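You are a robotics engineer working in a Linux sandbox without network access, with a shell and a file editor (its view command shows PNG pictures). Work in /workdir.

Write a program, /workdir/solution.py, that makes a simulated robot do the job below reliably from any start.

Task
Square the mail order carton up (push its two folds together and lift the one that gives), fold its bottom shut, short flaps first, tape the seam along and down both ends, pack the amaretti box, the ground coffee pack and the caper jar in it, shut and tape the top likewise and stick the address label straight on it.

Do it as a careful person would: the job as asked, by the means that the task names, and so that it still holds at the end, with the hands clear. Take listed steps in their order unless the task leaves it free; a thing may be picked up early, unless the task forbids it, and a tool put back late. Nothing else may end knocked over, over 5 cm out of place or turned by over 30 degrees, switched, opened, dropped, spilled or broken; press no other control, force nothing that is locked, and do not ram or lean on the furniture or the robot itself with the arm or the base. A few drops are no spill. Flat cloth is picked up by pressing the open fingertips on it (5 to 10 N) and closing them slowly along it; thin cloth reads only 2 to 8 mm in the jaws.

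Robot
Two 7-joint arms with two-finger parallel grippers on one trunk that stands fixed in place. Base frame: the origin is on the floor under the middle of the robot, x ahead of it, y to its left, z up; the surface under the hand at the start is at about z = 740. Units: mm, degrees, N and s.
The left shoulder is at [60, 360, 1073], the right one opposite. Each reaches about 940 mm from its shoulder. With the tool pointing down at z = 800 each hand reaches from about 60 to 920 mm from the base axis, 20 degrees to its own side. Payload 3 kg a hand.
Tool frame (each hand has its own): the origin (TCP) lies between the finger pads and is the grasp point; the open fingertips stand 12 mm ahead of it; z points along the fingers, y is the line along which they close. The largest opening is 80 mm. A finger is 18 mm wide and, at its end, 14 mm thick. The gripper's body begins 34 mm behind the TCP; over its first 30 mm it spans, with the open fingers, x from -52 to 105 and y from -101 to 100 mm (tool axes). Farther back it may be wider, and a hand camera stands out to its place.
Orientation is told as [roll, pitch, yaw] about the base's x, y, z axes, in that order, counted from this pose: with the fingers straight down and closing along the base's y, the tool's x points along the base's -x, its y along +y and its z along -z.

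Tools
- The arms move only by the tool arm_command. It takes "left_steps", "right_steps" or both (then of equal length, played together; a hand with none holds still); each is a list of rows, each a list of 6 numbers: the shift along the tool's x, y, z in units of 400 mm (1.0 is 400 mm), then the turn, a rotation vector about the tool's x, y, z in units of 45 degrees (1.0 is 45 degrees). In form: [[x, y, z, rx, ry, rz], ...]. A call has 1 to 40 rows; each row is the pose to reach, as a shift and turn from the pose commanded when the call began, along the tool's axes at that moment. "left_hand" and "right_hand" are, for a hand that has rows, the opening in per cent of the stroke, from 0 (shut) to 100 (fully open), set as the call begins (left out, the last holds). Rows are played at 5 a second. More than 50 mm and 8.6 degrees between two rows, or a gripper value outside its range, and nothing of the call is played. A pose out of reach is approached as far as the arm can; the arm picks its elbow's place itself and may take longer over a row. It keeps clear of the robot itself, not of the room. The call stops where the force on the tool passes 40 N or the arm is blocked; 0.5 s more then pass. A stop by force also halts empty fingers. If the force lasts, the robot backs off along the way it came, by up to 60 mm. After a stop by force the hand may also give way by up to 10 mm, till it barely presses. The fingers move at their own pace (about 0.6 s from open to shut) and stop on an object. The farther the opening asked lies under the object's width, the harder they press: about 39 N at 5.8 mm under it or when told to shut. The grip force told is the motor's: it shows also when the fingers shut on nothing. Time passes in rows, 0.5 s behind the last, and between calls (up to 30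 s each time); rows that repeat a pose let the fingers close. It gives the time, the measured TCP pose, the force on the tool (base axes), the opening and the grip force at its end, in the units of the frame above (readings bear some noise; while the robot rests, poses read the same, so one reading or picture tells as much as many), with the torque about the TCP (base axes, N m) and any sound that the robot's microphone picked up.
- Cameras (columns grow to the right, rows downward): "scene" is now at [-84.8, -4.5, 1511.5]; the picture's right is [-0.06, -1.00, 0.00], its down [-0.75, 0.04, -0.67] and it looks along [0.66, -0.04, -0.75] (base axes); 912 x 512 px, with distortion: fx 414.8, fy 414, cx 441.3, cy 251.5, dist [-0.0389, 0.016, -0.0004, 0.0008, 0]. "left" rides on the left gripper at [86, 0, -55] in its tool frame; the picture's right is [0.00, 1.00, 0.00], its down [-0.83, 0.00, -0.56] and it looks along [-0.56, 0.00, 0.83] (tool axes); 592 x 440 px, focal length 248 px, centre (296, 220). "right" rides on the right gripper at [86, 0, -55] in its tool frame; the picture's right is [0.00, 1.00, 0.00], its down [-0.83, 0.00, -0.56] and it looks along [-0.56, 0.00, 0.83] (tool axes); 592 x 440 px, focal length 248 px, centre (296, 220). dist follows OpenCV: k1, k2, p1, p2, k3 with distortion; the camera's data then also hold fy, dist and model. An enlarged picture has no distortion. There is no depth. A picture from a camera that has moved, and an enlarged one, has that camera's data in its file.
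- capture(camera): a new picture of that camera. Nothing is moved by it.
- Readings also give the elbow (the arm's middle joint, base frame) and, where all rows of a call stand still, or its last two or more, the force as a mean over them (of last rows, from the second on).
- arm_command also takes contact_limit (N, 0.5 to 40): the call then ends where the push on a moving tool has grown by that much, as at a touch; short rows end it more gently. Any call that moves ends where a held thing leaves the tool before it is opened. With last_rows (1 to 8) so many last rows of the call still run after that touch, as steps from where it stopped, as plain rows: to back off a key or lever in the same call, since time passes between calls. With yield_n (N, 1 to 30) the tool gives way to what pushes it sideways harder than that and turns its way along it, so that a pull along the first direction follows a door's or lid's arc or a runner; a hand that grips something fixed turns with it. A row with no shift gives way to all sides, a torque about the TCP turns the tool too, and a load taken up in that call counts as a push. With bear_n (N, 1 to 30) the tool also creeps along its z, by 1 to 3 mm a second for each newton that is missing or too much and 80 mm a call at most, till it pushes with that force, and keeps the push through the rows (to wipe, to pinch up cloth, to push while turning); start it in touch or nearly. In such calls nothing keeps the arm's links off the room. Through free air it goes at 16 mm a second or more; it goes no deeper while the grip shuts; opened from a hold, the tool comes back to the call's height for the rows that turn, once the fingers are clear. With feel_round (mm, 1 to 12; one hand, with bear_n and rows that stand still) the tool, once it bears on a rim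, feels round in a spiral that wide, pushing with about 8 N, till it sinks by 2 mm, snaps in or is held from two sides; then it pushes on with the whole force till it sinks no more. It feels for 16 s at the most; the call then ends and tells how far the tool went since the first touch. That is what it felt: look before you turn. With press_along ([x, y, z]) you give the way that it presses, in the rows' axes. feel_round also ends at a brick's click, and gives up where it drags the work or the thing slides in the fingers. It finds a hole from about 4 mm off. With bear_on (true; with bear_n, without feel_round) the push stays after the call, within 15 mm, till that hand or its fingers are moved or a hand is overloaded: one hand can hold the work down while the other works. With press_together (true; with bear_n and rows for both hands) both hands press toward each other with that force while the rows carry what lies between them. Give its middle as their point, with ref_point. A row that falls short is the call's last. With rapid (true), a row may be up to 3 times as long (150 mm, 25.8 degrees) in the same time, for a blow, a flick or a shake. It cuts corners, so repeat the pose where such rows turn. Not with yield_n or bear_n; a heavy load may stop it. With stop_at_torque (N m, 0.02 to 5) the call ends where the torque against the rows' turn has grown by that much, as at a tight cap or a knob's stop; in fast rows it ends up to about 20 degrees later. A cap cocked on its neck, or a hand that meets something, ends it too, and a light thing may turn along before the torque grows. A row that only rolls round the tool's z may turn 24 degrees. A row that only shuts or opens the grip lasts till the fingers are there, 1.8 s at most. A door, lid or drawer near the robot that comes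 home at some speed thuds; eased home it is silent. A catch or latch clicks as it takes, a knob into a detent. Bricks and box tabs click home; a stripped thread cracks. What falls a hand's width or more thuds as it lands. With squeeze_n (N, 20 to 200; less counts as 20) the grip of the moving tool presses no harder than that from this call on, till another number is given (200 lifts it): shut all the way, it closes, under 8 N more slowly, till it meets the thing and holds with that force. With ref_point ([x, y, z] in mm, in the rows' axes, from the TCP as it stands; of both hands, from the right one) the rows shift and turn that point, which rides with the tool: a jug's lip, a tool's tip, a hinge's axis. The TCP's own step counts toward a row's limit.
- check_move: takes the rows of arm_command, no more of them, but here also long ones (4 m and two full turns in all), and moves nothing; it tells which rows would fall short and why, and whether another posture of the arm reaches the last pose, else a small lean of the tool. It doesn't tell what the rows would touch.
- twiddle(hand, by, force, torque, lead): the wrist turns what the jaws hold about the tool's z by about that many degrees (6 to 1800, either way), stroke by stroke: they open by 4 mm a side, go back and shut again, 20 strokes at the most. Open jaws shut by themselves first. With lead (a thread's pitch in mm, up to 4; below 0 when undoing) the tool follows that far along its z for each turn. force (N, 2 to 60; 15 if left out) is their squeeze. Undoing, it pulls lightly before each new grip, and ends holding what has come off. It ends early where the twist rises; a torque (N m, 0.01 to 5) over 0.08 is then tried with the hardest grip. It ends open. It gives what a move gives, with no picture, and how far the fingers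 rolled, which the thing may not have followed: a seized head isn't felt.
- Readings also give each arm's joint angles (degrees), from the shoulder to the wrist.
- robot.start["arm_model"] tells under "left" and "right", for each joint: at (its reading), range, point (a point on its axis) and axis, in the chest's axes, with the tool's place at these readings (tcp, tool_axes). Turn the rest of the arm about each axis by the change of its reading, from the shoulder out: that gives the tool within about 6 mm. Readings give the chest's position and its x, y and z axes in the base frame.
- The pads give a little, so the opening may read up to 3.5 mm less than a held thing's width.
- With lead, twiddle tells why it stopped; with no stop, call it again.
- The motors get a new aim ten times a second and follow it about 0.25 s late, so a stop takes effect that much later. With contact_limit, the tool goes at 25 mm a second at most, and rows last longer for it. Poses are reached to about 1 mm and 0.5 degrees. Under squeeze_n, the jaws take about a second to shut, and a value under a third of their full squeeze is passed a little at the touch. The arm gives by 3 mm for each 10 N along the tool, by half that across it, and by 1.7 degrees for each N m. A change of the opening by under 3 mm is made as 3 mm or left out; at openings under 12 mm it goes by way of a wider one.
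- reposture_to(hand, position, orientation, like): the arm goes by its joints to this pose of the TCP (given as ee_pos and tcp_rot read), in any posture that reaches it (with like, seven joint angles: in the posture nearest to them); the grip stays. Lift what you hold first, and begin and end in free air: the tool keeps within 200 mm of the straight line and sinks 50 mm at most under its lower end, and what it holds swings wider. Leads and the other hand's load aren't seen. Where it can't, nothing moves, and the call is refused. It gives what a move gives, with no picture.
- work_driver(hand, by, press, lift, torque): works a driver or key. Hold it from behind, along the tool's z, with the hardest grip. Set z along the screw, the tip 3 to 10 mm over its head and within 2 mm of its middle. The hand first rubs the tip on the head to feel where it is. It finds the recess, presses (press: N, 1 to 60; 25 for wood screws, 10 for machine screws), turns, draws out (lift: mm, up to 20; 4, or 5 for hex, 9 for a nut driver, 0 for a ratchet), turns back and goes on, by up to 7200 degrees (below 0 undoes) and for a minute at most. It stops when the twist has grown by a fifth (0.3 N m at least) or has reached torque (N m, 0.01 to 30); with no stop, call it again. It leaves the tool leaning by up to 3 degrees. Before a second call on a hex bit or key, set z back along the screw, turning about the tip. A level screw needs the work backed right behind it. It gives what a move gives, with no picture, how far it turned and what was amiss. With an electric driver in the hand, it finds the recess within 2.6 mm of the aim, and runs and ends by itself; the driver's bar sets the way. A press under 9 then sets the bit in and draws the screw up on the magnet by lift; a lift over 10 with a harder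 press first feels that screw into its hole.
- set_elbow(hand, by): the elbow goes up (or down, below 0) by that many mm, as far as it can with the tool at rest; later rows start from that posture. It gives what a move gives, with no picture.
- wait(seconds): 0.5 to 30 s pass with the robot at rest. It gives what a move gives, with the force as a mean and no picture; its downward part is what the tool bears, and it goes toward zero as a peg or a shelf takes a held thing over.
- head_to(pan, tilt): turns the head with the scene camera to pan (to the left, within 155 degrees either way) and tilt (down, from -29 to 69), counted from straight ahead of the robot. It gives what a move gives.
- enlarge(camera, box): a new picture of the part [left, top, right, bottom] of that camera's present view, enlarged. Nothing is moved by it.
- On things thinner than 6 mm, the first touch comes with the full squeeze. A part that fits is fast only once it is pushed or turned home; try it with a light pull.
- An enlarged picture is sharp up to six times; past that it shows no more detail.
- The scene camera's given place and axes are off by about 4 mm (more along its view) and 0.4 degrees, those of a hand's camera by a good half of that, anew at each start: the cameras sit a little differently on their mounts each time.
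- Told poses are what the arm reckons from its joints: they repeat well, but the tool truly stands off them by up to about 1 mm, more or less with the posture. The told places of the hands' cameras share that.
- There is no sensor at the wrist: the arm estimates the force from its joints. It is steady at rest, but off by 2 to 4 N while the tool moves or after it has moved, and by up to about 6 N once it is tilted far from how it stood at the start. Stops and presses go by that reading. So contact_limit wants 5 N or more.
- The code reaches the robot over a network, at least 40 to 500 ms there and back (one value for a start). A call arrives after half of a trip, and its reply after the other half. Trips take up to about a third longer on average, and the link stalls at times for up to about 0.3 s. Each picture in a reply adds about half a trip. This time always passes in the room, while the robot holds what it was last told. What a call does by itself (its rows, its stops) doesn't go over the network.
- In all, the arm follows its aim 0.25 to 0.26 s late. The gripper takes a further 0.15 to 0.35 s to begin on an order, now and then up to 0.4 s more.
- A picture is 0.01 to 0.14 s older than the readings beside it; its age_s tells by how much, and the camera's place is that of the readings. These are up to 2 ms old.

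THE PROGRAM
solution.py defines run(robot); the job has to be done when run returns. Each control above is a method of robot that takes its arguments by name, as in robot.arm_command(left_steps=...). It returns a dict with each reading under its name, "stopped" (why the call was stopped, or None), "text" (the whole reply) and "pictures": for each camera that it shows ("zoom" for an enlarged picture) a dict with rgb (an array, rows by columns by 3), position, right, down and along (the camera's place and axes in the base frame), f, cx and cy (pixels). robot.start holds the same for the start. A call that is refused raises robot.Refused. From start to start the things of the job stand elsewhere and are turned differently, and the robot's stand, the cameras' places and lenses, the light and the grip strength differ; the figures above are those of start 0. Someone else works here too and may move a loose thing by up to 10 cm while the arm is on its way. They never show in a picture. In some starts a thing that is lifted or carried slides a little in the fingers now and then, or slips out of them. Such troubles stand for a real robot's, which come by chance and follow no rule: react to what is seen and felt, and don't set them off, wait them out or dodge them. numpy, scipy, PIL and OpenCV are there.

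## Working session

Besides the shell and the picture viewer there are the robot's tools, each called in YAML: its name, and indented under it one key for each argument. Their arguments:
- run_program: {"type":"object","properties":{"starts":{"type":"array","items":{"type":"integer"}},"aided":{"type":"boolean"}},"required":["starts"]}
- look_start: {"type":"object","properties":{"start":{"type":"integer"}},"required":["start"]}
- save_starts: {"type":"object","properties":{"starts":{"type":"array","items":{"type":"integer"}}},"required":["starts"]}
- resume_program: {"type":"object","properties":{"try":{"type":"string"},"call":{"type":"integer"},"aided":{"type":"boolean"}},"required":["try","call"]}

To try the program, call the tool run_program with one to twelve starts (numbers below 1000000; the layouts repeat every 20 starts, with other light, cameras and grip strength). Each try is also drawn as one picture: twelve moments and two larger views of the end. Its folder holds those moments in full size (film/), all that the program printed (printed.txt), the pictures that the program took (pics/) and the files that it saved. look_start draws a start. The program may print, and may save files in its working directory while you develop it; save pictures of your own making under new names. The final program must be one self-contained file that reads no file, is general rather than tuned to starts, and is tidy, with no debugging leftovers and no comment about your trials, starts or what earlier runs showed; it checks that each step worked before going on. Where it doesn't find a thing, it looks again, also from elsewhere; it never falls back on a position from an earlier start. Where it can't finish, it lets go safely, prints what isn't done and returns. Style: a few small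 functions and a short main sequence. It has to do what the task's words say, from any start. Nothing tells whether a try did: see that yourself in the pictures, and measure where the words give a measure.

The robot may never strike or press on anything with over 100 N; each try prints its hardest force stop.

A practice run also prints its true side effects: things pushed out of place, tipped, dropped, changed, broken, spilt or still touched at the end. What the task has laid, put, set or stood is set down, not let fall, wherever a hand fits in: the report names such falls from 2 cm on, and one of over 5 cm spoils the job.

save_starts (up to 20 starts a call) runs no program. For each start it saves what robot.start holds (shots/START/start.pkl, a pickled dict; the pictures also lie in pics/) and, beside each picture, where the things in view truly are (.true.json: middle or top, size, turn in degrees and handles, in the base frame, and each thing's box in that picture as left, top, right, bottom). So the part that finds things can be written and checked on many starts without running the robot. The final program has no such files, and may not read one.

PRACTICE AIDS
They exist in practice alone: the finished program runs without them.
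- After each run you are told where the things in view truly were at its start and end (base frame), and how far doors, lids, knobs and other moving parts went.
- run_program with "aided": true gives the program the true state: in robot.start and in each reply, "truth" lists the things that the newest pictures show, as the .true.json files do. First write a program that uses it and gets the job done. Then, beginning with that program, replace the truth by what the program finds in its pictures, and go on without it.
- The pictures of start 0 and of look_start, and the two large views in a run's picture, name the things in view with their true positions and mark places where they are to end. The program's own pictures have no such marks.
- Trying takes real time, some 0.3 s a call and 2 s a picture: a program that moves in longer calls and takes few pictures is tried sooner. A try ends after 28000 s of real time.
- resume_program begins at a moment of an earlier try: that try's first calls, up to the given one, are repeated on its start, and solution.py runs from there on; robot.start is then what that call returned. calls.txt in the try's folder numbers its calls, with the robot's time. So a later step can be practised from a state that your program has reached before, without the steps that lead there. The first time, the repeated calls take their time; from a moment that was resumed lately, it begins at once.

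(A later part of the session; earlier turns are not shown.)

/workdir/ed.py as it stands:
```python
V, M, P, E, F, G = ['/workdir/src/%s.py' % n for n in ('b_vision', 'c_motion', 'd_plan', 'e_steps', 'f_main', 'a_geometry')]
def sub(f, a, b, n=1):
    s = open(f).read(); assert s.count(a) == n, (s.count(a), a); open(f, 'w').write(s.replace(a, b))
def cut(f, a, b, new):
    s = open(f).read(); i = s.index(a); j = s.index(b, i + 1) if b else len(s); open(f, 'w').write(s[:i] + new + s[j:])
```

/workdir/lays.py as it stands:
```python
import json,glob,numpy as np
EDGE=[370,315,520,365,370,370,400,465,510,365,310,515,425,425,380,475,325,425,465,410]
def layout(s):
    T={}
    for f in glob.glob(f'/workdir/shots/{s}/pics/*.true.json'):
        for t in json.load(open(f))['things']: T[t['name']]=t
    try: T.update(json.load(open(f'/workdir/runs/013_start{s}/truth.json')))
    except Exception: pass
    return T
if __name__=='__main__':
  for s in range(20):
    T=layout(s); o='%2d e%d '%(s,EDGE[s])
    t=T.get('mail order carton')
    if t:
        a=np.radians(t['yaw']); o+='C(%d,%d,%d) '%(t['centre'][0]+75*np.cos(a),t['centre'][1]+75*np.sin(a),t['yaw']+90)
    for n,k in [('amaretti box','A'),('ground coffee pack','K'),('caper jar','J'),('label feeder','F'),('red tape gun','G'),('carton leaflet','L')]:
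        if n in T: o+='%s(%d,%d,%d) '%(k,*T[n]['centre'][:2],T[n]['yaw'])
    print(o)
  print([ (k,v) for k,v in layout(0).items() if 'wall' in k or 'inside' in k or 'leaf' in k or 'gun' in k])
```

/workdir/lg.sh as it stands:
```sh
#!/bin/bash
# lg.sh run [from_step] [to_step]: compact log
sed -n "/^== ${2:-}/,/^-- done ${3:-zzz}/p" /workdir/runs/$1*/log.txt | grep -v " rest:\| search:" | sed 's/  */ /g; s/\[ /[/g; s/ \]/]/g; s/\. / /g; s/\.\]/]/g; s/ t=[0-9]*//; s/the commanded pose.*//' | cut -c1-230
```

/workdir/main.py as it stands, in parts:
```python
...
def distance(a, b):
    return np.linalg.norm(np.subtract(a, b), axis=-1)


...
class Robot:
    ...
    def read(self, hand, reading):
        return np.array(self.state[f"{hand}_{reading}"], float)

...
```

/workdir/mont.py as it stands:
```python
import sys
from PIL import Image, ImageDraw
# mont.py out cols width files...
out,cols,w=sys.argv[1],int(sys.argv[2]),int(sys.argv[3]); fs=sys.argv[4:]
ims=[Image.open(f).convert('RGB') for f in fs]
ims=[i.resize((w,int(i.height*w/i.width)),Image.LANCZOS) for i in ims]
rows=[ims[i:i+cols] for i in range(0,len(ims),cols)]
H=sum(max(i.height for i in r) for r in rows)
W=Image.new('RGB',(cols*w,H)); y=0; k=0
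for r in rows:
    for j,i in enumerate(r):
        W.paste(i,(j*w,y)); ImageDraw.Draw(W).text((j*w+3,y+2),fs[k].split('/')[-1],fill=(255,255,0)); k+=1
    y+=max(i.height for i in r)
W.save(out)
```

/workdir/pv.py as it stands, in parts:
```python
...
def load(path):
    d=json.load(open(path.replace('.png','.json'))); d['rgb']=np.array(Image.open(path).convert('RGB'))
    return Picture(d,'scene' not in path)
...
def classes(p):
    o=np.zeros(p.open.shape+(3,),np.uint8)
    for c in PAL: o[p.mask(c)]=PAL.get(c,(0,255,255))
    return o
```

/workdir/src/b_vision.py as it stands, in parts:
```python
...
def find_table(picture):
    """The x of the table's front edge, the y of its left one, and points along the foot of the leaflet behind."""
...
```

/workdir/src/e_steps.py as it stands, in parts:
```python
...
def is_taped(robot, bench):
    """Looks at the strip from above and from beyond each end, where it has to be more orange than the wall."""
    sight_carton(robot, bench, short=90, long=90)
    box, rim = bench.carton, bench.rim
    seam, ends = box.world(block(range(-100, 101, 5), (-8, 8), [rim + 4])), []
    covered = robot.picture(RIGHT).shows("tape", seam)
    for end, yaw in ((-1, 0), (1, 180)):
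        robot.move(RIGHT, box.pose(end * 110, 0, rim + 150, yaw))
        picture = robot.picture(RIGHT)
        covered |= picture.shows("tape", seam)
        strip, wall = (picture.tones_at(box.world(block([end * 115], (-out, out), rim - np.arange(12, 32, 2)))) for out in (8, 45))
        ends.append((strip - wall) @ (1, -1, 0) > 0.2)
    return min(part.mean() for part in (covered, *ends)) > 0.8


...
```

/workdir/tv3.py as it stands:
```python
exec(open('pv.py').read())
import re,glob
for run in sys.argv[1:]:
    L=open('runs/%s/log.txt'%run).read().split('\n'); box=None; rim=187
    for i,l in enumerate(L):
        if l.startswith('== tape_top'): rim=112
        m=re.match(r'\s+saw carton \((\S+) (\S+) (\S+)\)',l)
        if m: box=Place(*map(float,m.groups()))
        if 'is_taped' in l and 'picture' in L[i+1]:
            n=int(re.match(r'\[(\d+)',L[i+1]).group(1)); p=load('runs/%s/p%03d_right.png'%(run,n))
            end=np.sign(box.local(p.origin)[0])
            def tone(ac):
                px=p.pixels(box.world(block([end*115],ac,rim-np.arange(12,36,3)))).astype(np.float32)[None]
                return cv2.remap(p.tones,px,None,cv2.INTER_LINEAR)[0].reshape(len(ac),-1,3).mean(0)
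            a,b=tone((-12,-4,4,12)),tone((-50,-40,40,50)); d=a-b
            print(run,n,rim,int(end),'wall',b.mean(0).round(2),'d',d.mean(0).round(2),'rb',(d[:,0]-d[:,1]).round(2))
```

View /workdir/v/m.png

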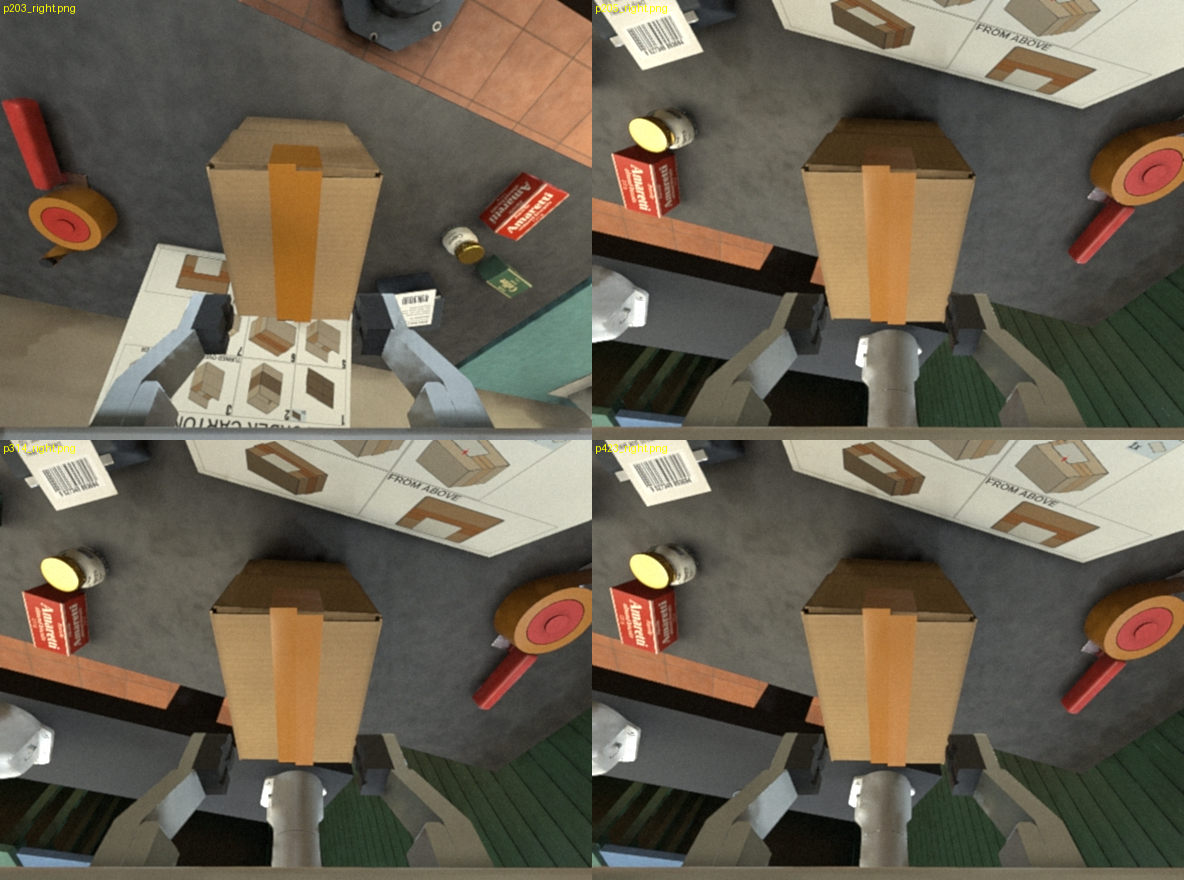

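```bash
cd /workdir; python3 tv3.py $(ls -d runs/06[2-9]_start* | xargs -n1 basename) 2>&1 | cut -c1-140; cat pv.py
```

```text
062_start0 195 187 -1 wall [ 0.2  -0.29  0.33] d [ 0.23 -0.64 -0.22] rb [0.87 0.88 0.88 0.88 0.88 0.86 0.85 0.85]
062_start0 197 187 1 wall [ 0.26 -0.5  -0.28] d [ 0.08 -0.21 -0.07] rb [0.02 0.02 0.02 0.05 0.19 0.45 0.71 0.84]
062_start0 272 187 -1 wall [ 0.2  -0.29  0.33] d [ 0.24 -0.63 -0.22] rb [0.89 0.9  0.9  0.87 0.85 0.84 0.85 0.86]
062_start0 274 187 1 wall [ 0.25 -0.48 -0.26] d [ 0.06 -0.12 -0.06] rb [0.03 0.02 0.01 0.02 0.08 0.21 0.44 0.63]
062_start0 348 187 -1 wall [ 0.2  -0.29  0.35] d [ 0.23 -0.64 -0.2 ] rb [0.86 0.88 0.89 0.88 0.87 0.86 0.86 0.86]
062_start0 350 187 1 wall [ 0.25 -0.48 -0.27] d [ 0.05 -0.11 -0.04] rb [-0.01 -0.01 -0.01  0.    0.06  0.19  0.43  0.66]
062_start2 239 187 -1 wall [ 0.2  -0.3   0.38] d [ 0.25 -0.69 -0.2 ] rb [0.94 0.94 0.95 0.96 0.96 0.95 0.93 0.92]
062_start2 241 187 1 wall [ 0.28 -0.54 -0.51] d [0.   0.01 0.01] rb [ 0.   -0.02  0.    0.02  0.   -0.02 -0.02 -0.  ]
062_start2 433 112 -1 wall [ 0.2  -0.29  0.27] d [ 0. -0. -0.] rb [ 0.    0.01  0.02  0.01 -0.   -0.01  0.    0.01]
062_start2 435 112 1 wall [ 0.28 -0.54 -0.54] d [ 0.19 -0.26 -0.13] rb [0.49 0.49 0.48 0.46 0.44 0.43 0.41 0.4 ]
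062_start3 189 187 -1 wall [ 0.19 -0.28  0.23] d [ 0. -0.  0.] rb [ 0.04  0.   -0.   -0.   -0.   -0.   -0.    0.  ]
062_start3 191 187 1 wall [ 0.26 -0.46 -0.19] d [ 0.21 -0.41 -0.12] rb [0.62 0.63 0.63 0.62 0.61 0.61 0.61 0.6 ]
062_start3 270 187 -1 wall [ 0.19 -0.27  0.26] d [ 0.01 -0.01  0.01] rb [ 0.09  0.03  0.01  0.   -0.    0.    0.   -0.  ]
062_start3 272 187 1 wall [ 0.26 -0.46 -0.2 ] d [ 0.19 -0.32 -0.12] rb [0.52 0.51 0.52 0.52 0.53 0.53 0.5  0.47]
063_start3 220 187 -1 wall [ 0.2  -0.28  0.22] d [ 0.   -0.    0.01] rb [ 0.04  0.   -0.   -0.01 -0.01 -0.01  0.    0.  ]
063_start3 222 187 1 wall [ 0.26 -0.46 -0.21] d [ 0.   -0.01  0.  ] rb [ 0.03  0.01  0.    0.01  0.02  0.02  0.01 -0.  ]
064_start3 250 187 -1 wall [ 0.19 -0.28  0.24] d [ 0.23 -0.56 -0.21] rb [0.81 0.79 0.78 0.78 0.78 0.79 0.79 0.77]
064_start3 252 187 1 wall [ 0.25 -0.45 -0.16] d [ 0.21 -0.43 -0.15] rb [0.66 0.64 0.63 0.64 0.66 0.65 0.62 0.59]
065_start4 224 187 -1 wall [ 0.19 -0.29  0.23] d [ 0.23 -0.61 -0.2 ] rb [0.87 0.87 0.86 0.85 0.84 0.84 0.83 0.82]
065_start4 226 187 1 wall [ 0.25 -0.45 -0.18] d [ 0.21 -0.55 -0.11] rb [0.8  0.79 0.78 0.78 0.78 0.76 0.72 0.71]
065_start5 215 187 -1 wall [ 0.19 -0.29  0.38] d [ 0.24 -0.65 -0.23] rb [0.84 0.86 0.88 0.9  0.9  0.91 0.91 0.89]
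065_start5 217 187 1 wall [ 0.27 -0.51 -0.49] d [ 0.15 -0.15 -0.03] rb [0.31 0.32 0.34 0.33 0.32 0.3  0.25 0.23]
065_start5 310 187 -1 wall [ 0.18 -0.28  0.41] d [ 0.24 -0.61 -0.2 ] rb [0.86 0.85 0.85 0.85 0.85 0.85 0.84 0.84]
065_start5 312 187 1 wall [ 0.26 -0.49 -0.47] d [ 0.17 -0.19 -0.08] rb [0.37 0.36 0.36 0.39 0.39 0.38 0.35 0.3 ]
065_start5 503 112 -1 wall [ 0.18 -0.28  0.22] d [ 0.23 -0.6  -0.19] rb [0.83 0.82 0.83 0.84 0.83 0.82 0.81 0.81]
065_start5 505 112 1 wall [ 0.27 -0.52 -0.6 ] d [ 0.18 -0.19 -0.11] rb [0.44 0.37 0.37 0.39 0.35 0.33 0.33 0.33]
065_start6 255 187 -1 wall [ 0.19 -0.29  0.36] d [ 0.23 -0.63 -0.19] rb [0.86 0.87 0.86 0.85 0.85 0.86 0.86 0.86]
065_start6 257 187 1 wall [ 0.29 -0.55 -0.24] d [ 0.16 -0.16 -0.08] rb [0.33 0.34 0.35 0.35 0.34 0.33 0.29 0.26]
065_start6 453 112 -1 wall [ 0.19 -0.27  0.26] d [ 0.22 -0.54 -0.19] rb [0.8  0.78 0.77 0.75 0.75 0.75 0.75 0.74]
065_start6 455 112 1 wall [ 0.29 -0.56 -0.38] d [ 0.17 -0.2  -0.11] rb [0.45 0.4  0.39 0.38 0.35 0.33 0.32 0.32]
069_start10 203 187 -1 wall [ 0.19 -0.29  0.28] d [ 0.22 -0.58 -0.15] rb [0.81 0.8  0.79 0.79 0.8  0.8  0.8  0.81]
069_start10 205 187 1 wall [ 0.26 -0.48 -0.51] d [0.07 0.1  0.1 ] rb [-0.01 -0.01 -0.02 -0.03 -0.04 -0.04 -0.03 -0.03]
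069_start10 312 187 -1 wall [ 0.18 -0.28  0.32] d [ 0.23 -0.59 -0.17] rb [0.83 0.83 0.82 0.82 0.82 0.82 0.81 0.8 ]
069_start10 314 187 1 wall [ 0.26 -0.49 -0.54] d [0.07 0.12 0.11] rb [ 0.01 -0.02 -0.06 -0.08 -0.1  -0.09 -0.06 -0.04]
069_start10 421 187 -1 wall [ 0.17 -0.27  0.33] d [ 0.23 -0.59 -0.19] rb [0.81 0.83 0.85 0.84 0.82 0.8  0.8  0.79]
069_start10 423 187 1 wall [ 0.26 -0.46 -0.51] d [0.05 0.11 0.14] rb [-0.01 -0.01 -0.05 -0.07 -0.09 -0.1  -0.08 -0.06]
069_start9 200 187 -1 wall [ 0.2  -0.29  0.29] d [ 0.23 -0.58 -0.23] rb [0.82 0.81 0.81 0.81 0.81 0.8  0.79 0.78]
069_start9 202 187 1 wall [ 0.25 -0.46 -0.2 ] d [ 0.19 -0.38 -0.12] rb [0.6  0.59 0.59 0.58 0.56 0.56 0.55 0.54]
069_start9 408 112 -1 wall [ 0.2  -0.29  0.13] d [ 0.22 -0.54 -0.19] rb [0.77 0.77 0.77 0.77 0.77 0.76 0.76 0.75]
069_start9 410 112 1 wall [ 0.26 -0.47 -0.28] d [ 0.21 -0.44 -0.17] rb [0.67 0.65 0.63 0.63 0.64 0.66 0.66 0.65]
import json,glob,sys
from PIL import Image
exec(''.join(open(f'/workdir/src/{f}.py').read() for f in ('a_geometry','b_vision','c_motion','d_plan','e_steps')))
np.set_printoptions(precision=2,suppress=True,linewidth=200)
def load(path):
    d=json.load(open(path.replace('.png','.json'))); d['rgb']=np.array(Image.open(path).convert('RGB'))
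    return Picture(d,'scene' not in path)
PAL={'card':(200,160,90),'red':(255,0,0),'green':(0,200,0),'gold':(255,255,0),'white':(255,255,255),'table':(70,70,90),'tape':(255,120,0)}
def classes(p):
    o=np.zeros(p.open.shape+(3,),np.uint8)
    for c in PAL: o[p.mask(c)]=PAL.get(c,(0,255,255))
    return o
```

```bash
cd /workdir; cat > /tmp/e.py <<'EOF'
from ed import *
sub(E,"ends.append((strip - wall) @ (1, -1, 0) > 0.2)","ends.append(distance(strip, wall) > 0.06)")
sub(E,"where it has to be more orange than the wall.","where it has to stand out from the wall.")
EOF
python3 -c "exec(open('/tmp/e.py').read())"; cat > /tmp/t.py <<'EOF'
exec(open('pv.py').read())
p=load('runs/069_start7/p003_scene.png')
a=np.array(Image.open('runs/069_start7/p003_scene.png').convert('RGB'))
Image.fromarray(np.vstack([a,classes(p)])).save('v/m.png')
print(find_table(p)[:2])
EOF
python3 /tmp/t.py; python3 mont.py v/m2.png 2 600 runs/069_start8/p141_scene.png runs/069_start8/p169_scene.png; cat tplan.py
```

```text
(np.float64(474.0), np.float64(422.0))
import time
exec(''.join(open(f'/workdir/src/{f}.py').read() for f in ('a_geometry','b_vision','c_motion','d_plan','e_steps')))
from lays import *
def bench_of(s):
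    T=layout(s); P=lambda n,d=0: Place(*T[n]['centre'][:2],T[n]['yaw']+d)
    c=P('mail order carton').moved(75,0,180) if 'mail order carton' in T else Place(572,-210,33)
    leaf=P('carton leaflet').world(block(np.arange(-210,211,20),[-96],[0])) if 'carton leaflet' in T else block([EDGE[s]+400],range(-500,0,20),[740])
    g=P('red tape gun') if 'red tape gun' in T else Place(c.x+60,c.y-370,10)
    return Bench(EDGE[s],EDGE[s]*0+400 if s!=1 else 318,leaf,c,g,P('address label',90),{n:Place(*P(n).xy,wrap(P(n).yaw,180)) for n in GOODS})
if __name__=='__main__':
  for s in range(20):
    t0=time.time(); b=bench_of(s); b.spot=choose_spot(b); f=choose_flat_place(b,3)
    fixed=np.concatenate([b.feeder_points(),b.gun_points(),b.leaflet])
    zones=opening_zones(b.carton,f); gaps=[int(gap(fixed,*z)) for z in zones]
    zones+=[(b.carton,(-188,188),(-134,134))]+[(place,(-190,190),(-125,125)) for place in between(f,b.spot.moved(yaw=90),4)]
    o=''; un=list(GOODS)
    while w:=[n for n in un if min(gap(good_points(n,b.goods[n]),*z) for z in zones)<6 or choose_grasp(b,n,LEFT,True)[1]<6 or spare_reach(LEFT,b.goods[n])<6]:
        n=max(w,key=lambda n:choose_grasp(b,n,LEFT,False)[1]); h=choose_hand(b.goods[n]); g,r=choose_grasp(b,n,h,False); p=choose_parking(b,n,h,zones)
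        o+=' %s%s r%d s%d->(%d,%d,%d)z%d'%(n[0],'R'*(h==RIGHT),r,distance(g.xy,b.goods[n].xy),p.x,p.y,p.yaw,min(gap(good_points(n,p),*z) for z in zones)); b.goods[n]=p; un.remove(n)
    print(s,'spot',b.spot.xy,'flat (%d,%d,%d)->(%d,%d,%d)'%(b.carton.x,b.carton.y,b.carton.yaw,f.x,f.y,f.yaw),min(gaps[:4]),min(gaps[4:]),'reach',int(spare_reach(LEFT,f,205,0)),int(spare_reach(LEFT,f,0,0)),o,[int(choose_grasp(b,n,LEFT,True)[1]) for n in GOODS],'%.1fs'%(time.time()-t0))
```

View /workdir/v/m.png

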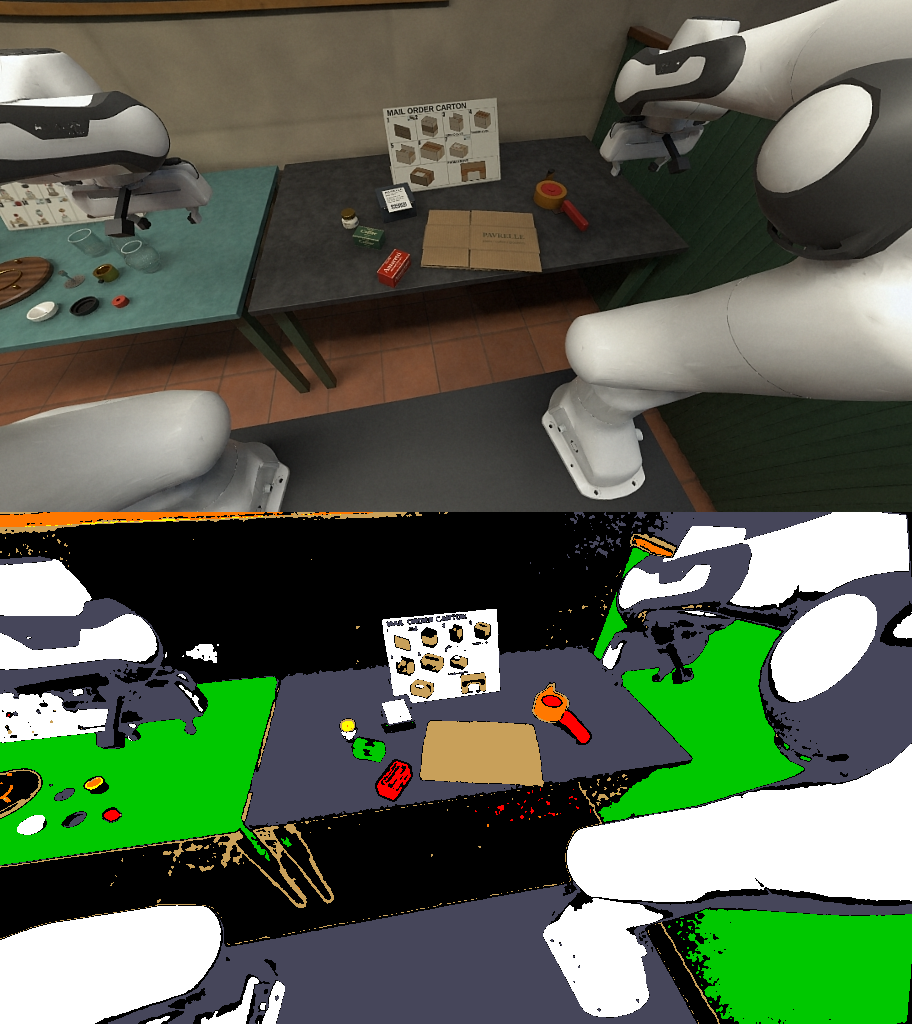

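View /workdir/v/m2.png

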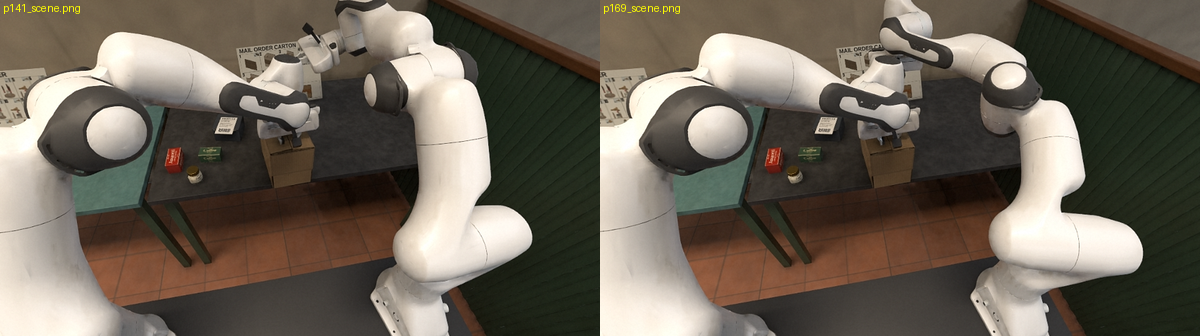

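```bash
cd /workdir; ./lg.sh 069_start8 128 175 | cut -c1-230; ls runs/069_start8/p1[3-9]*.png | tr '\n' ' '; tail -5 runs/069_start8/printed.txt
```

```text
runs/069_start8/p131_right.png runs/069_start8/p133_right.png runs/069_start8/p137_right.png runs/069_start8/p141_scene.png runs/069_start8/p149_right.png runs/069_start8/p159_right.png runs/069_start8/p161_right.png runs/069_start8/p163_right.png runs/069_start8/p166_right.png runs/069_start8/p168_right.png runs/069_start8/p169_scene.png runs/069_start8/p178_right.png runs/069_start8/p188_right.png runs/069_start8/p190_right.png runs/069_start8/p192_right.png runs/069_start8/p195_right.png runs/069_start8/p197_right.png runs/069_start8/p198_scene.png tape_bottom: the arm was stopped: stopped in row 28 (right hand): the held thing left the tool; the commanded pose is now the measured one
tape_bottom: the tape gun is not to be seen
tape_bottom: the tape gun is not to be seen
FAILED in tape_bottom call 205 Trouble(Trouble('the tape gun is not to be seen'))
clock 454.4 real 385 s
```

```bash
cd /workdir; cat lg.sh; sed -n '/^\[128\]/,/^\[170\]/p' runs/069_start8/log.txt | cut -c1-200; cd runs/069_start8; python3 ../../mont.py ../../v/m.png 3 450 p137_right.png p159_right.png p161_right.png p163_right.png p166_right.png p168_right.png
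```

```text
#!/bin/bash
# lg.sh run [from_step] [to_step]: compact log
sed -n "/^== ${2:-}/,/^-- done ${3:-zzz}/p" /workdir/runs/$1*/log.txt | grep -v " rest:\| search:" | sed 's/  */ /g; s/\[ /[/g; s/ \]/]/g; s/\. / /g; s/\.\]/]/g; s/ t=[0-9]*//; s/the commanded pose.*//' | cut -c1-230
[128] hold_long_flaps:1057 t=293 l p[ 544.  -116.9  955.4] r[0 0 5] F[2.  0.3 8.7] T[-35  10  -7] o35.8 g0 e1304  
[129] hold_long_flaps:1057 t=294 l p[ 543.9 -116.7  943.1] r[0 0 6] F[ 1.9 -0.7 10. ] T[-13   8 -11] o32.2 g0 e1302  
[130] hold_long_flaps:1058 t=298 r p[ 658.4 -276.4 1115.5] r[ 0  0 95] F[-1.3 -0.3 -0.1] T[  0 -13   9] o80.0 g0 e1373  
[131] picture right bbf=88 btf=0 bw=92 fbf=88 ftf=1 lbf=93 ltf=-1 lw=87 I[615.0, -112.0, 921.0] -175.0 
   held at (609.0 -108.0 5.5) match 0.92
[132] search:534 t=301 r p[ 713.1 -624.2 1019.4] r[ 0  0 14] F[0.5 1.4 0.5] T[-17  14   5] o80.0 g0 e1295  
[133] picture right bbf=88 btf=0 bw=92 fbf=89 ftf=2 lbf=93 ltf=-1 lw=87 I[615.0, -111.0, 921.0] -175.0 
   saw tape gun (752.4 -618.8 10.3)  err 0.4 0.2 -0.7 match 0.60
[134] take_gun:1015 t=303 r p[ 715.7 -641.7  828.3] r[  0 -18  10] F[-0.5  0.2  0.5] T[-3 11  0] o52.0 g0 e1247  
[135] take_gun:1016 t=306 r p[ 715.2 -641.7  768. ] r[  0 -18  10] F[-0.1 -0.3  0.7] T[-1 14  1] o52.0 g0 e1211  
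[136] take_gun:1017 t=309 r p[ 714.6 -641.9  767.9] r[  0 -17  10] F[-0.1 -0.2  0.5] T[-14  15   6] o22.0 g34 e1211  
[137] picture right bbf=88 btf=0 bw=92 fbf=89 ftf=1 lbf=93 ltf=-1 lw=87 I[615.0, -111.0, 921.0] -175.0 
   shows red 1.00 (10)
[138] using_gun:1037 t=311 r p[ 714.9 -641.6  828. ] r[  0 -18  10] F[ 0.   0.7 -4.4] T[-28  35  -9] o22.0 g35 e1246  
[139] using_gun:1038 t=313 r p[ 714.6 -641.7 1027.1] r[  0 -18  10] F[ 0.8  0.3 -4.9] T[-23  30 -13] o22.0 g35 e1324  
[140] run_tape:1101 t=320 r p[ 791.8 -191.6 1102.4] r[ 13  71 -72] F[-1.2  2.9 -3. ] T[  6   6 -15] o0.0 g27 e1249  
!! TROUBLE <run_path>.Trouble: the arm was stopped: stopped in row 28 (right hand): the held thing left the tool; the commanded pose is now the measured one
[141] picture scene bbf=86 btf=1 bw=92 fbf=85 ftf=1 lbf=93 ltf=-1 lw=87 rbf=93 rtf=0 rw=87 C[ 612.  -112.5  871. ] yaw 5.4 
[142] let_go:461 t=323 l p[ 544.2 -117.4  947.8] r[0 0 6] F[-1.   1.   3.8] T[-36 -29  -7] o44.9 g0 e1303  
[143] let_go:462 t=324 l p[ 543.8 -116.  1001.7] r[0 0 5] F[-0.3  0.4 -0.4] T[-31  -9  -9] o45.2 g0 e1318  
[144] let_go:461 t=327 r p[ 791.9 -191.4 1102.2] r[ 13  71 -72] F[-1.3  2.9 -2.8] T[  8   6 -14] o12.0 g0 e1249  
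[145] let_go:462 t=329 r p[ 794.9 -234.9 1131.3] r[ 13  71 -72] F[-1.7  2.6 -3.2] T[ 14  21 -34] o12.0 g0 e1246  
[146] rest:451 t=333 l p[ 448.6  419.7 1100. ] r[0 0 0] F[0.9 1.1 0.3] T[-27  12  -7] o45.2 g0 e1389 [  1 -29  -9 143  -4  66  -5] 
[147] rest:451 t=338 r p[ 450.2 -560.5 1100.9] r[0 0 0] F[-0.5  1.5  1. ] T[-3  4  1] o12.0 g0 e1394 [  0 -22 -24 135 -10  66 -19] 
[148] search:534 t=341 r p[ 592.3 -111.6 1213.5] r[0 0 0] F[ 0.1 -0.8 -0.7] T[13 19  1] o12.0 g0 e1381  
[149] picture right bbf=52 btf=1 bw=92 fbf=52 ftf=1 lbf=93 lw=87 rbf=93 rtf=0 rw=87 C[ 611.5 -112.   871. ] yaw 5.1 
   saw carton (612.8 -110.2 5.2) [88.2 95.8 55.3]  match 0.96
[150] rest:451 t=346 r p[ 450.4 -559.8 1100.5] r[0 0 0] F[1.2 0.  0. ] T[-2 25  3] o12.0 g0 e1393 [ -1 -22 -24 135 -10  66 -19] 
[151] hold_long_flaps:1053 t=349 l p[ 542.6 -117.6 1012.8] r[0 0 5] F[-0.3  1.4  2.2] T[-43  -1   3] o80.0 g0 e1319  
[152] hold_long_flaps:1054 t=351 l p[ 542.7 -117.1  983.4] r[0 0 5] F[1.  2.6 0.7] T[-47  17 -11] o80.0 g0 e1312  
[153] hold_long_flaps:1057 t=352 l p[ 542.8 -116.8  979.4] r[0 0 5] F[0.  0.9 0.2] T[-39   2  -7] o64.0 g0 e1311  
[154] hold_long_flaps:1057 t=353 l p[ 543.1 -117.4  972.8] r[0 0 5] F[-0.5  1.3  3.5] T[-47   2 -16] o51.0 g0 e1310  
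[155] hold_long_flaps:1057 t=354 l p[ 543.4 -117.5  963.8] r[0 0 5] F[-0.2  1.   5.4] T[-36  11 -14] o42.0 g0 e1307  
[156] hold_long_flaps:1057 t=356 l p[ 543.8 -117.3  954.2] r[0 0 5] F[-1.6  2.1  5.7] T[-56  -6  -8] o35.8 g0 e1304  
[157] hold_long_flaps:1057 t=357 l p[ 543.7 -117.7  942.1] r[0 0 5] F[-1.2  2.1  8.5] T[-36   7  -7] o32.3 g0 e1301  
[158] hold_long_flaps:1058 t=361 r p[ 658.3 -277.5 1118. ] r[ 0  0 95] F[ 0.5 -0.8  0.5] T[ 4 22 -3] o12.0 g0 e1374  
[159] picture right bbf=89 btf=1 bw=92 fbf=89 ftf=1 lbf=93 lw=87 rbf=93 rtf=0 rw=87 C[ 611.5 -112.5  871. ] yaw 5.4 
   held at (609.2 -108.2 5.2) match 0.91
[160] search:534 t=364 r p[ 752.  -192.5 1020.7] r[0 0 0] F[-0.7  0.3  0.5] T[ 1 -4  5] o12.0 g0 e1292  
[161] picture right bbf=89 btf=1 bw=92 fbf=89 ftf=1 lbf=93 ltf=-1 lw=87 rbf=93 rtf=0 rw=87 C[ 611.5 -112.5  871. ] yaw 5.4 
[162] search:534 t=369 r p[ 662.3 -191.  1020.2] r[0 0 0] F[0.6 0.4 1. ] T[ 7 14  5] o12.0 g0 e1237  
[163] picture right bbf=89 btf=1 bw=92 fbf=89 ftf=1 lbf=93 lw=87 rbf=93 rtf=0 rw=87 C[ 611.5 -112.5  871. ] yaw 5.4 
[164] search:534 t=370 r p[ 663.1 -190.6 1020.6] r[0 0 0] F[0.1 0.8 0.8] T[-8  6  5] o12.0 g0 e1237  
[165] search:534 t=372 r p[ 751.9 -300.8 1019.1] r[0 0 0] F[ 0.  -0.8  1.1] T[11 15  1] o12.0 g0 e1212  
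[166] picture right bbf=89 btf=1 bw=92 fbf=89 ftf=1 lbf=93 ltf=-1 lw=87 rbf=93 rtf=0 rw=87 C[ 611.5 -112.5  871. ] yaw 5.4 
[167] search:534 t=374 r p[ 811.8 -193.1 1019.1] r[0 0 0] F[-1.  -1.3  0. ] T[16 10  7] o12.0 g0 e1171  
[168] picture right bbf=89 btf=1 bw=92 fbf=89 ftf=1 lbf=92 ltf=-1 lw=87 rbf=91 rtf=0 rw=87 C[ 611.5 -112.5  871. ] yaw 5.4 
!! TROUBLE <run_path>.Trouble: the tape gun is not to be seen
[169] picture scene bbf=89 btf=1 bw=92 fbf=89 ftf=1 lbf=92 ltf=-1 lw=87 rbf=91 rtf=0 rw=87 C[ 611.5 -112.5  871. ] yaw 5.4 
[170] let_go:461 t=378 l p[ 543.9 -117.9  945.3] r[0 0 5] F[-0.1  2.3  4.2] T[-44   5 -21] o44.8 g0 e1301  
```

View /workdir/v/m.png

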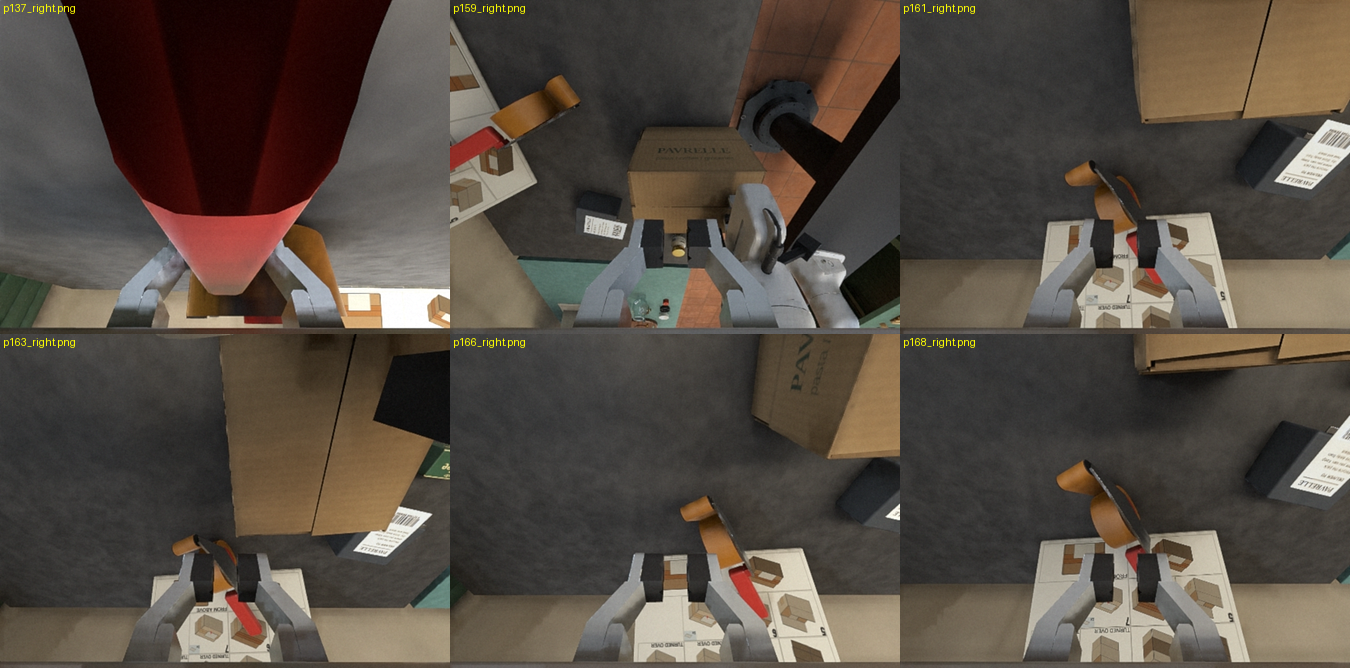

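```bash
cd /workdir; grep -H "held thing left" runs/*/log.txt | grep -v TROUBLE | grep -v "^.*Trouble" | cut -c1-260; ls runs/ | tr '\n' ' '; ls runs/069_start8/film | tr '\n' ' '; tail -3 runs/069_start8/calls.txt | cut -c1-200
```

```text
002_start0 003_start0 004_start0 005_start9 006_start9 007_start9 008_start0 009_start0 010_start9 011_start9 012_start9 013_start0 013_start1 013_start2 013_start3 013_start4 013_start5 013_start6 013_start7 013_start8 013_start9 014_start9 015_start9 016_start9 017_start9 018_start9 019_start9 020_start9 021_start9 022_start9 023_start9 024_start9 025_start9 026_start9 027_start9 028_start9 029_start9 030_start9 031_start9 032_start9 033_start9 034_start9 035_start9 036_start9 037_start9 038_start9 039_start9 040_start9 041_start9 042_start9 043_start9 044_start9 045_start9 046_start9 047_start9 048_start9 049_start9 050_start9 051_start2 051_start9 052_start9 053_start9 054_start9 055_start0 055_start1 055_start2 055_start3 056_start3 057_start0 057_start1 057_start2 057_start3 058_start0 059_start0 060_start0 061_start0 062_start0 062_start1 062_start2 062_start3 063_start3 064_start3 065_start1 065_start4 065_start5 065_start6 066_start2 066_start5 067_start2 067_start25 067_start5 067_start7 068_start2 068_start25 068_start5 069_start10 069_start7 069_start8 069_start9 00_0s.png 01_22s.png 02_49s.png 03_68s.png 04_100s.png 05_134s.png 06_180s.png 07_226s.png 08_282s.png 09_320s.png 10_398s.png 11_455s.png 204 449.1 s arm_command
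205 454.4 s reposture_to
206 454.5 s capture
```

```bash
cd /workdir; grep -l "held thing left" runs/*/printed.txt runs/*/log.txt runs/*/calls.txt 2>/dev/null; grep -h -B3 "TROUBLE.*held thing" runs/0[5-6]*/log.txt | cut -c1-170
```

```text
runs/057_start1/printed.txt
runs/062_start2/printed.txt
runs/065_start4/printed.txt
runs/066_start5/printed.txt
runs/069_start8/printed.txt
runs/057_start1/log.txt
runs/062_start2/log.txt
runs/065_start4/log.txt
runs/066_start5/log.txt
runs/069_start8/log.txt
[17] pick_good:688 t=34 l p[ 533.2 -121.4  789.3] r[  0   0 -56] F[ 0.1 -1.7  1.1] T[23  3 -2] o47.0 g18 e1239 
[18] pick_good:689 t=36 l p[ 532.7 -121.1  819.5] r[  0   0 -56] F[1.  0.3 0.1] T[ 7 15  2] o47.0 g18 e1255 
[19] park_good:702 t=38 l p[547.8 -54.9 879.3] r[  0   0 -45] F[-0.4 -0.9  0.1] T[ 22 -12   4] o23.8 g0 e1306 
!! TROUBLE <run_path>.Trouble: the arm was stopped: stopped in row 5 (left hand): the held thing left the tool; the commanded pose is now the measured one
--
[467] return_gun:990 t=1094 r p[ 865.7 -489.6  768.5] r[  0 -18   3] F[1.5 0.5 2.1] T[-18  24   6] o52.0 g0 e1122  
[468] return_gun:991 t=1095 r p[ 865.4 -489.6  828.9] r[  0 -18   3] F[1.2 1.4 2. ] T[-26  18   9] o52.0 g0 e1164  
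[469] rest:445 t=1100 r p[ 449.6 -559.2 1099.8] r[0 0 0] F[ 2.7 -0.2  1.3] T[-7 38  0] o52.0 g0 e1397 [-27 -20   0 136   0  64 -27] 
!! TROUBLE <run_path>.Trouble: the arm was stopped: stopped in row 12 (right hand): the held thing left the tool; the commanded pose is now the measured one
--
[264] pick_good:701 t=695 l p[462.  160.5 785.7] r[ 0  0 -1] F[-0.2  0.3 -0.3] T[-4  1 -5] o50.0 g18 e1343  
[265] pick_good:702 t=697 l p[461.8 160.4 815.5] r[ 0  0 -1] F[ 0.4  0.3 -2.9] T[ -7 -14 -30] o50.0 g18 e1359  
[266] pack_good:1169 t=702 l p[446.5  18.3 969.4] r[   0    0 -129] F[ 1.   0.6 -0.2] T[-15  10  -4] o29.9 g0 e1385  
!! TROUBLE <run_path>.Trouble: the arm was stopped: stopped in row 21 (left hand): the held thing left the tool; the commanded pose is now the measured one
--
   GRIP 51 51.3 4.2
[19] make_room:1408 t=38 l p[510.6 328.1 786.4] r[  0   0 -52] F[-0.8  0.1 -0.1] T[15 -6 -1] o58.1 g0 e1343  
[20] make_room:1408 t=40 l p[510.5 328.1 786.6] r[  0   0 -52] F[-0.7  0.  -0.1] T[17 -3 -2] o49.0 g1 e1343  
!! TROUBLE <run_path>.Trouble: the arm was stopped: stopped in row 8 (left hand): the held thing left the tool; the commanded pose is now the measured one
--
[138] using_gun:1037 t=311 r p[ 714.9 -641.6  828. ] r[  0 -18  10] F[ 0.   0.7 -4.4] T[-28  35  -9] o22.0 g35 e1246  
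[139] using_gun:1038 t=313 r p[ 714.6 -641.7 1027.1] r[  0 -18  10] F[ 0.8  0.3 -4.9] T[-23  30 -13] o22.0 g35 e1324  
[140] run_tape:1101 t=320 r p[ 791.8 -191.6 1102.4] r[ 13  71 -72] F[-1.2  2.9 -3. ] T[  6   6 -15] o0.0 g27 e1249  
!! TROUBLE <run_path>.Trouble: the arm was stopped: stopped in row 28 (right hand): the held thing left the tool; the commanded pose is now the measured one
```

```bash
cd /workdir; sed -n '/^\[462\]/,/^\[475\]/p' runs/062_start2/log.txt | cut -c1-200; cat runs/062_start2/printed.txt; ls runs/062_start2/p4[6-9]*.png; grep -c . runs/057_start1/log.txt; for r in 055_start1 057_start1 062_start1 065_start1 055_start2 057_start2 062_start2 065_start4 069_start8; do echo $r; cat runs/$r/printed.txt | cut -c1-150; done
```

```text
[462] run_tape:1031 t=1078 r p[ 864.7 -488.1 1028.1] r[  0 -18   3] F[ 1.8 -0.4 -2.8] T[-17  61   5] o22.0 g33 e1242  
[463] run_tape:1032 t=1082 r p[ 748.1 -399.9 1086.5] r[ 46  20 -31] F[1.8 0.  0.9] T[-39  22   1] o0.0 g25 e1317  
[464] tape_seam:1076 t=1085 r p[ 748.3 -550.1 1206.4] r[ 46  20 -31] F[3.2 0.6 0.2] T[-29  26  12] o0.0 g25 e1252  
[465] return_gun:988 t=1089 r p[ 866.5 -489.4  798.1] r[  0 -18   3] F[1.4 0.  1.6] T[-7 22  8] o0.0 g24 e1143  
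[466] return_gun:989 t=1091 r p[ 865.7 -489.6  768.4] r[  0 -18   3] F[1.5 0.5 2.1] T[-18  24   6] o0.0 g24 e1122  
[467] return_gun:990 t=1094 r p[ 865.7 -489.6  768.5] r[  0 -18   3] F[1.5 0.5 2.1] T[-18  24   6] o52.0 g0 e1122  
[468] return_gun:991 t=1095 r p[ 865.4 -489.6  828.9] r[  0 -18   3] F[1.2 1.4 2. ] T[-26  18   9] o52.0 g0 e1164  
[469] rest:445 t=1100 r p[ 449.6 -559.2 1099.8] r[0 0 0] F[ 2.7 -0.2  1.3] T[-7 38  0] o52.0 g0 e1397 [-27 -20   0 136   0  64 -27] 
!! TROUBLE <run_path>.Trouble: the arm was stopped: stopped in row 12 (right hand): the held thing left the tool; the commanded pose is now the measured one
[470] picture scene bbf=90 btf=90 bw=92 fbf=90 ftf=90 lbf=89 ltf=89 lw=87 rbf=89 rtf=89 I[622.0, -106.0, 748.0] 4.0 
[471] let_go:455 t=1103 l p[ 556.  -109.5  867.3] r[0 0 4] F[-1.2  2.6  2.6] T[-8 -3  5] o44.7 g0 e1271  
[472] let_go:456 t=1105 l p[ 555.8 -109.9  926.8] r[0 0 4] F[-2.  -0.1  0.4] T[ 7 -3 -6] o44.9 g0 e1295  
[473] let_go:455 t=1108 r p[ 449.5 -559.2 1099.8] r[0 0 0] F[3.  0.1 1.3] T[-10  41  -3] o64.0 g0 e1397  
[474] let_go:456 t=1109 r p[ 449.7 -559.8 1160.1] r[0 0 0] F[ 2.2  0.5 -0.4] T[-15  30  -3] o64.0 g0 e1397  
[475] rest:445 t=1114 l p[ 451.   419.  1099.3] r[0 0 0] F[-0.5 -0.2 -0.8] T[11  3  0] o44.9 g0 e1388 [  2 -29  -9 143  -5  66  -4] 
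square_carton: a finger met the edge of a flap
tape_bottom: the tape gun has been moved
pack_good: the fingers missed the amaretti box
tape_top: the tape does not cover the seam and both ends
tape_top: the arm was stopped: stopped in row 12 (right hand): the held thing left the tool; the commanded pose is now the measured one
tape_top: the tape gun is not to be seen
FAILED in tape_top call 505 Trouble(Trouble('the tape gun is not to be seen'))
clock 1167.9 real 1600 s
runs/062_start2/p460_right.png
runs/062_start2/p470_scene.png
runs/062_start2/p478_right.png
runs/062_start2/p488_right.png
runs/062_start2/p490_right.png
runs/062_start2/p492_right.png
runs/062_start2/p494_right.png
runs/062_start2/p496_right.png
runs/062_start2/p498_right.png
runs/062_start2/p499_scene.png
97
055_start1
stand_carton_up: a pose is out of reach
stand_carton_up: a pose is out of reach
stand_carton_up: a pose is out of reach
FAILED in stand_carton_up call 98 Trouble(OutOfReach('a pose is out of reach'))
clock 216.8 real 227 s
057_start1
make_room: the arm was stopped: stopped in row 5 (left hand): the held thing left the tool; the commanded pose is now the measured one
make_room: a pose is out of reach
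make_room: a pose is out of reach
FAILED in make_room call 54 Trouble(OutOfReach('a pose is out of reach'))
clock 102.8 real 125 s
062_start1
open_carton: the arm was stopped: stopped in row 12 (left hand): the force on the tool passed its limit at 47 N (the readings are from after the stop)
open_carton: the arm was stopped: stopped in row 5 (left hand): the force on the tool passed its limit at 40 N (the readings are from after the stop);
open_carton: the arm was stopped: stopped in row 13 (left hand): the force on the tool passed its limit at 42 N (the readings are from after the stop)
FAILED in open_carton call 107 Trouble(Trouble('the arm was stopped: stopped in row 13 (left hand): the force on the tool passed its limit at 42 N (th
clock 256.6 real 262 s
065_start1
park_good: the fingers missed the caper jar
open_carton: the arm was stopped: stopped in row 22 (right hand): the force on the tool passed its limit at 64 N (the readings are from after the stop
open_carton: the flat carton is not to be seen
open_carton: the flat carton is not to be seen
FAILED in open_carton call 134 Trouble(Trouble('the flat carton is not to be seen'))
clock 292.5 real 250 s
055_start2
stand_carton_up: a pose is out of reach
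stand_carton_up: a pose is out of reach
stand_carton_up: a pose is out of reach
FAILED in stand_carton_up call 102 Trouble(OutOfReach('a pose is out of reach'))
clock 221.7 real 220 s
057_start2
tape_bottom: a pose is out of reach
tape_bottom: a pose is out of reach
tape_bottom: a pose is out of reach
FAILED in tape_bottom call 195 Trouble(OutOfReach('a pose is out of reach'))
clock 459.4 real 610 s
062_start2
square_carton: a finger met the edge of a flap
tape_bottom: the tape gun has been moved
pack_good: the fingers missed the amaretti box
tape_top: the tape does not cover the seam and both ends
tape_top: the arm was stopped: stopped in row 12 (right hand): the held thing left the tool; the commanded pose is now the measured one
tape_top: the tape gun is not to be seen
FAILED in tape_top call 505 Trouble(Trouble('the tape gun is not to be seen'))
clock 1167.9 real 1600 s
065_start4
pack_good: the arm was stopped: stopped in row 21 (left hand): the held thing left the tool; the commanded pose is now the measured one
pack_good: a pose is out of reach
pack_good: the carton is not to be seen
pack_goods: the carton is not to be seen
pack_good: the amaretti box is not to be seen
pack_good: the carton is not to be seen
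pack_good: the carton is not to be seen
pack_goods: the carton is not to be seen
pack_good: the amaretti box is not to be seen
pack_good: the amaretti box is not to be seen
pack_good: the amaretti box is not to be seen
pack_goods: the amaretti box is not to be seen
FAILED in pack_goods call 464 Trouble(Trouble(Trouble('the amaretti box is not to be seen')))
clock 1098.0 real 1215 s
069_start8
tape_bottom: the arm was stopped: stopped in row 28 (right hand): the held thing left the tool; the commanded pose is now the measured one
tape_bottom: the tape gun is not to be seen
tape_bottom: the tape gun is not to be seen
FAILED in tape_bottom call 205 Trouble(Trouble('the tape gun is not to be seen'))
clock 454.4 real 385 s
```

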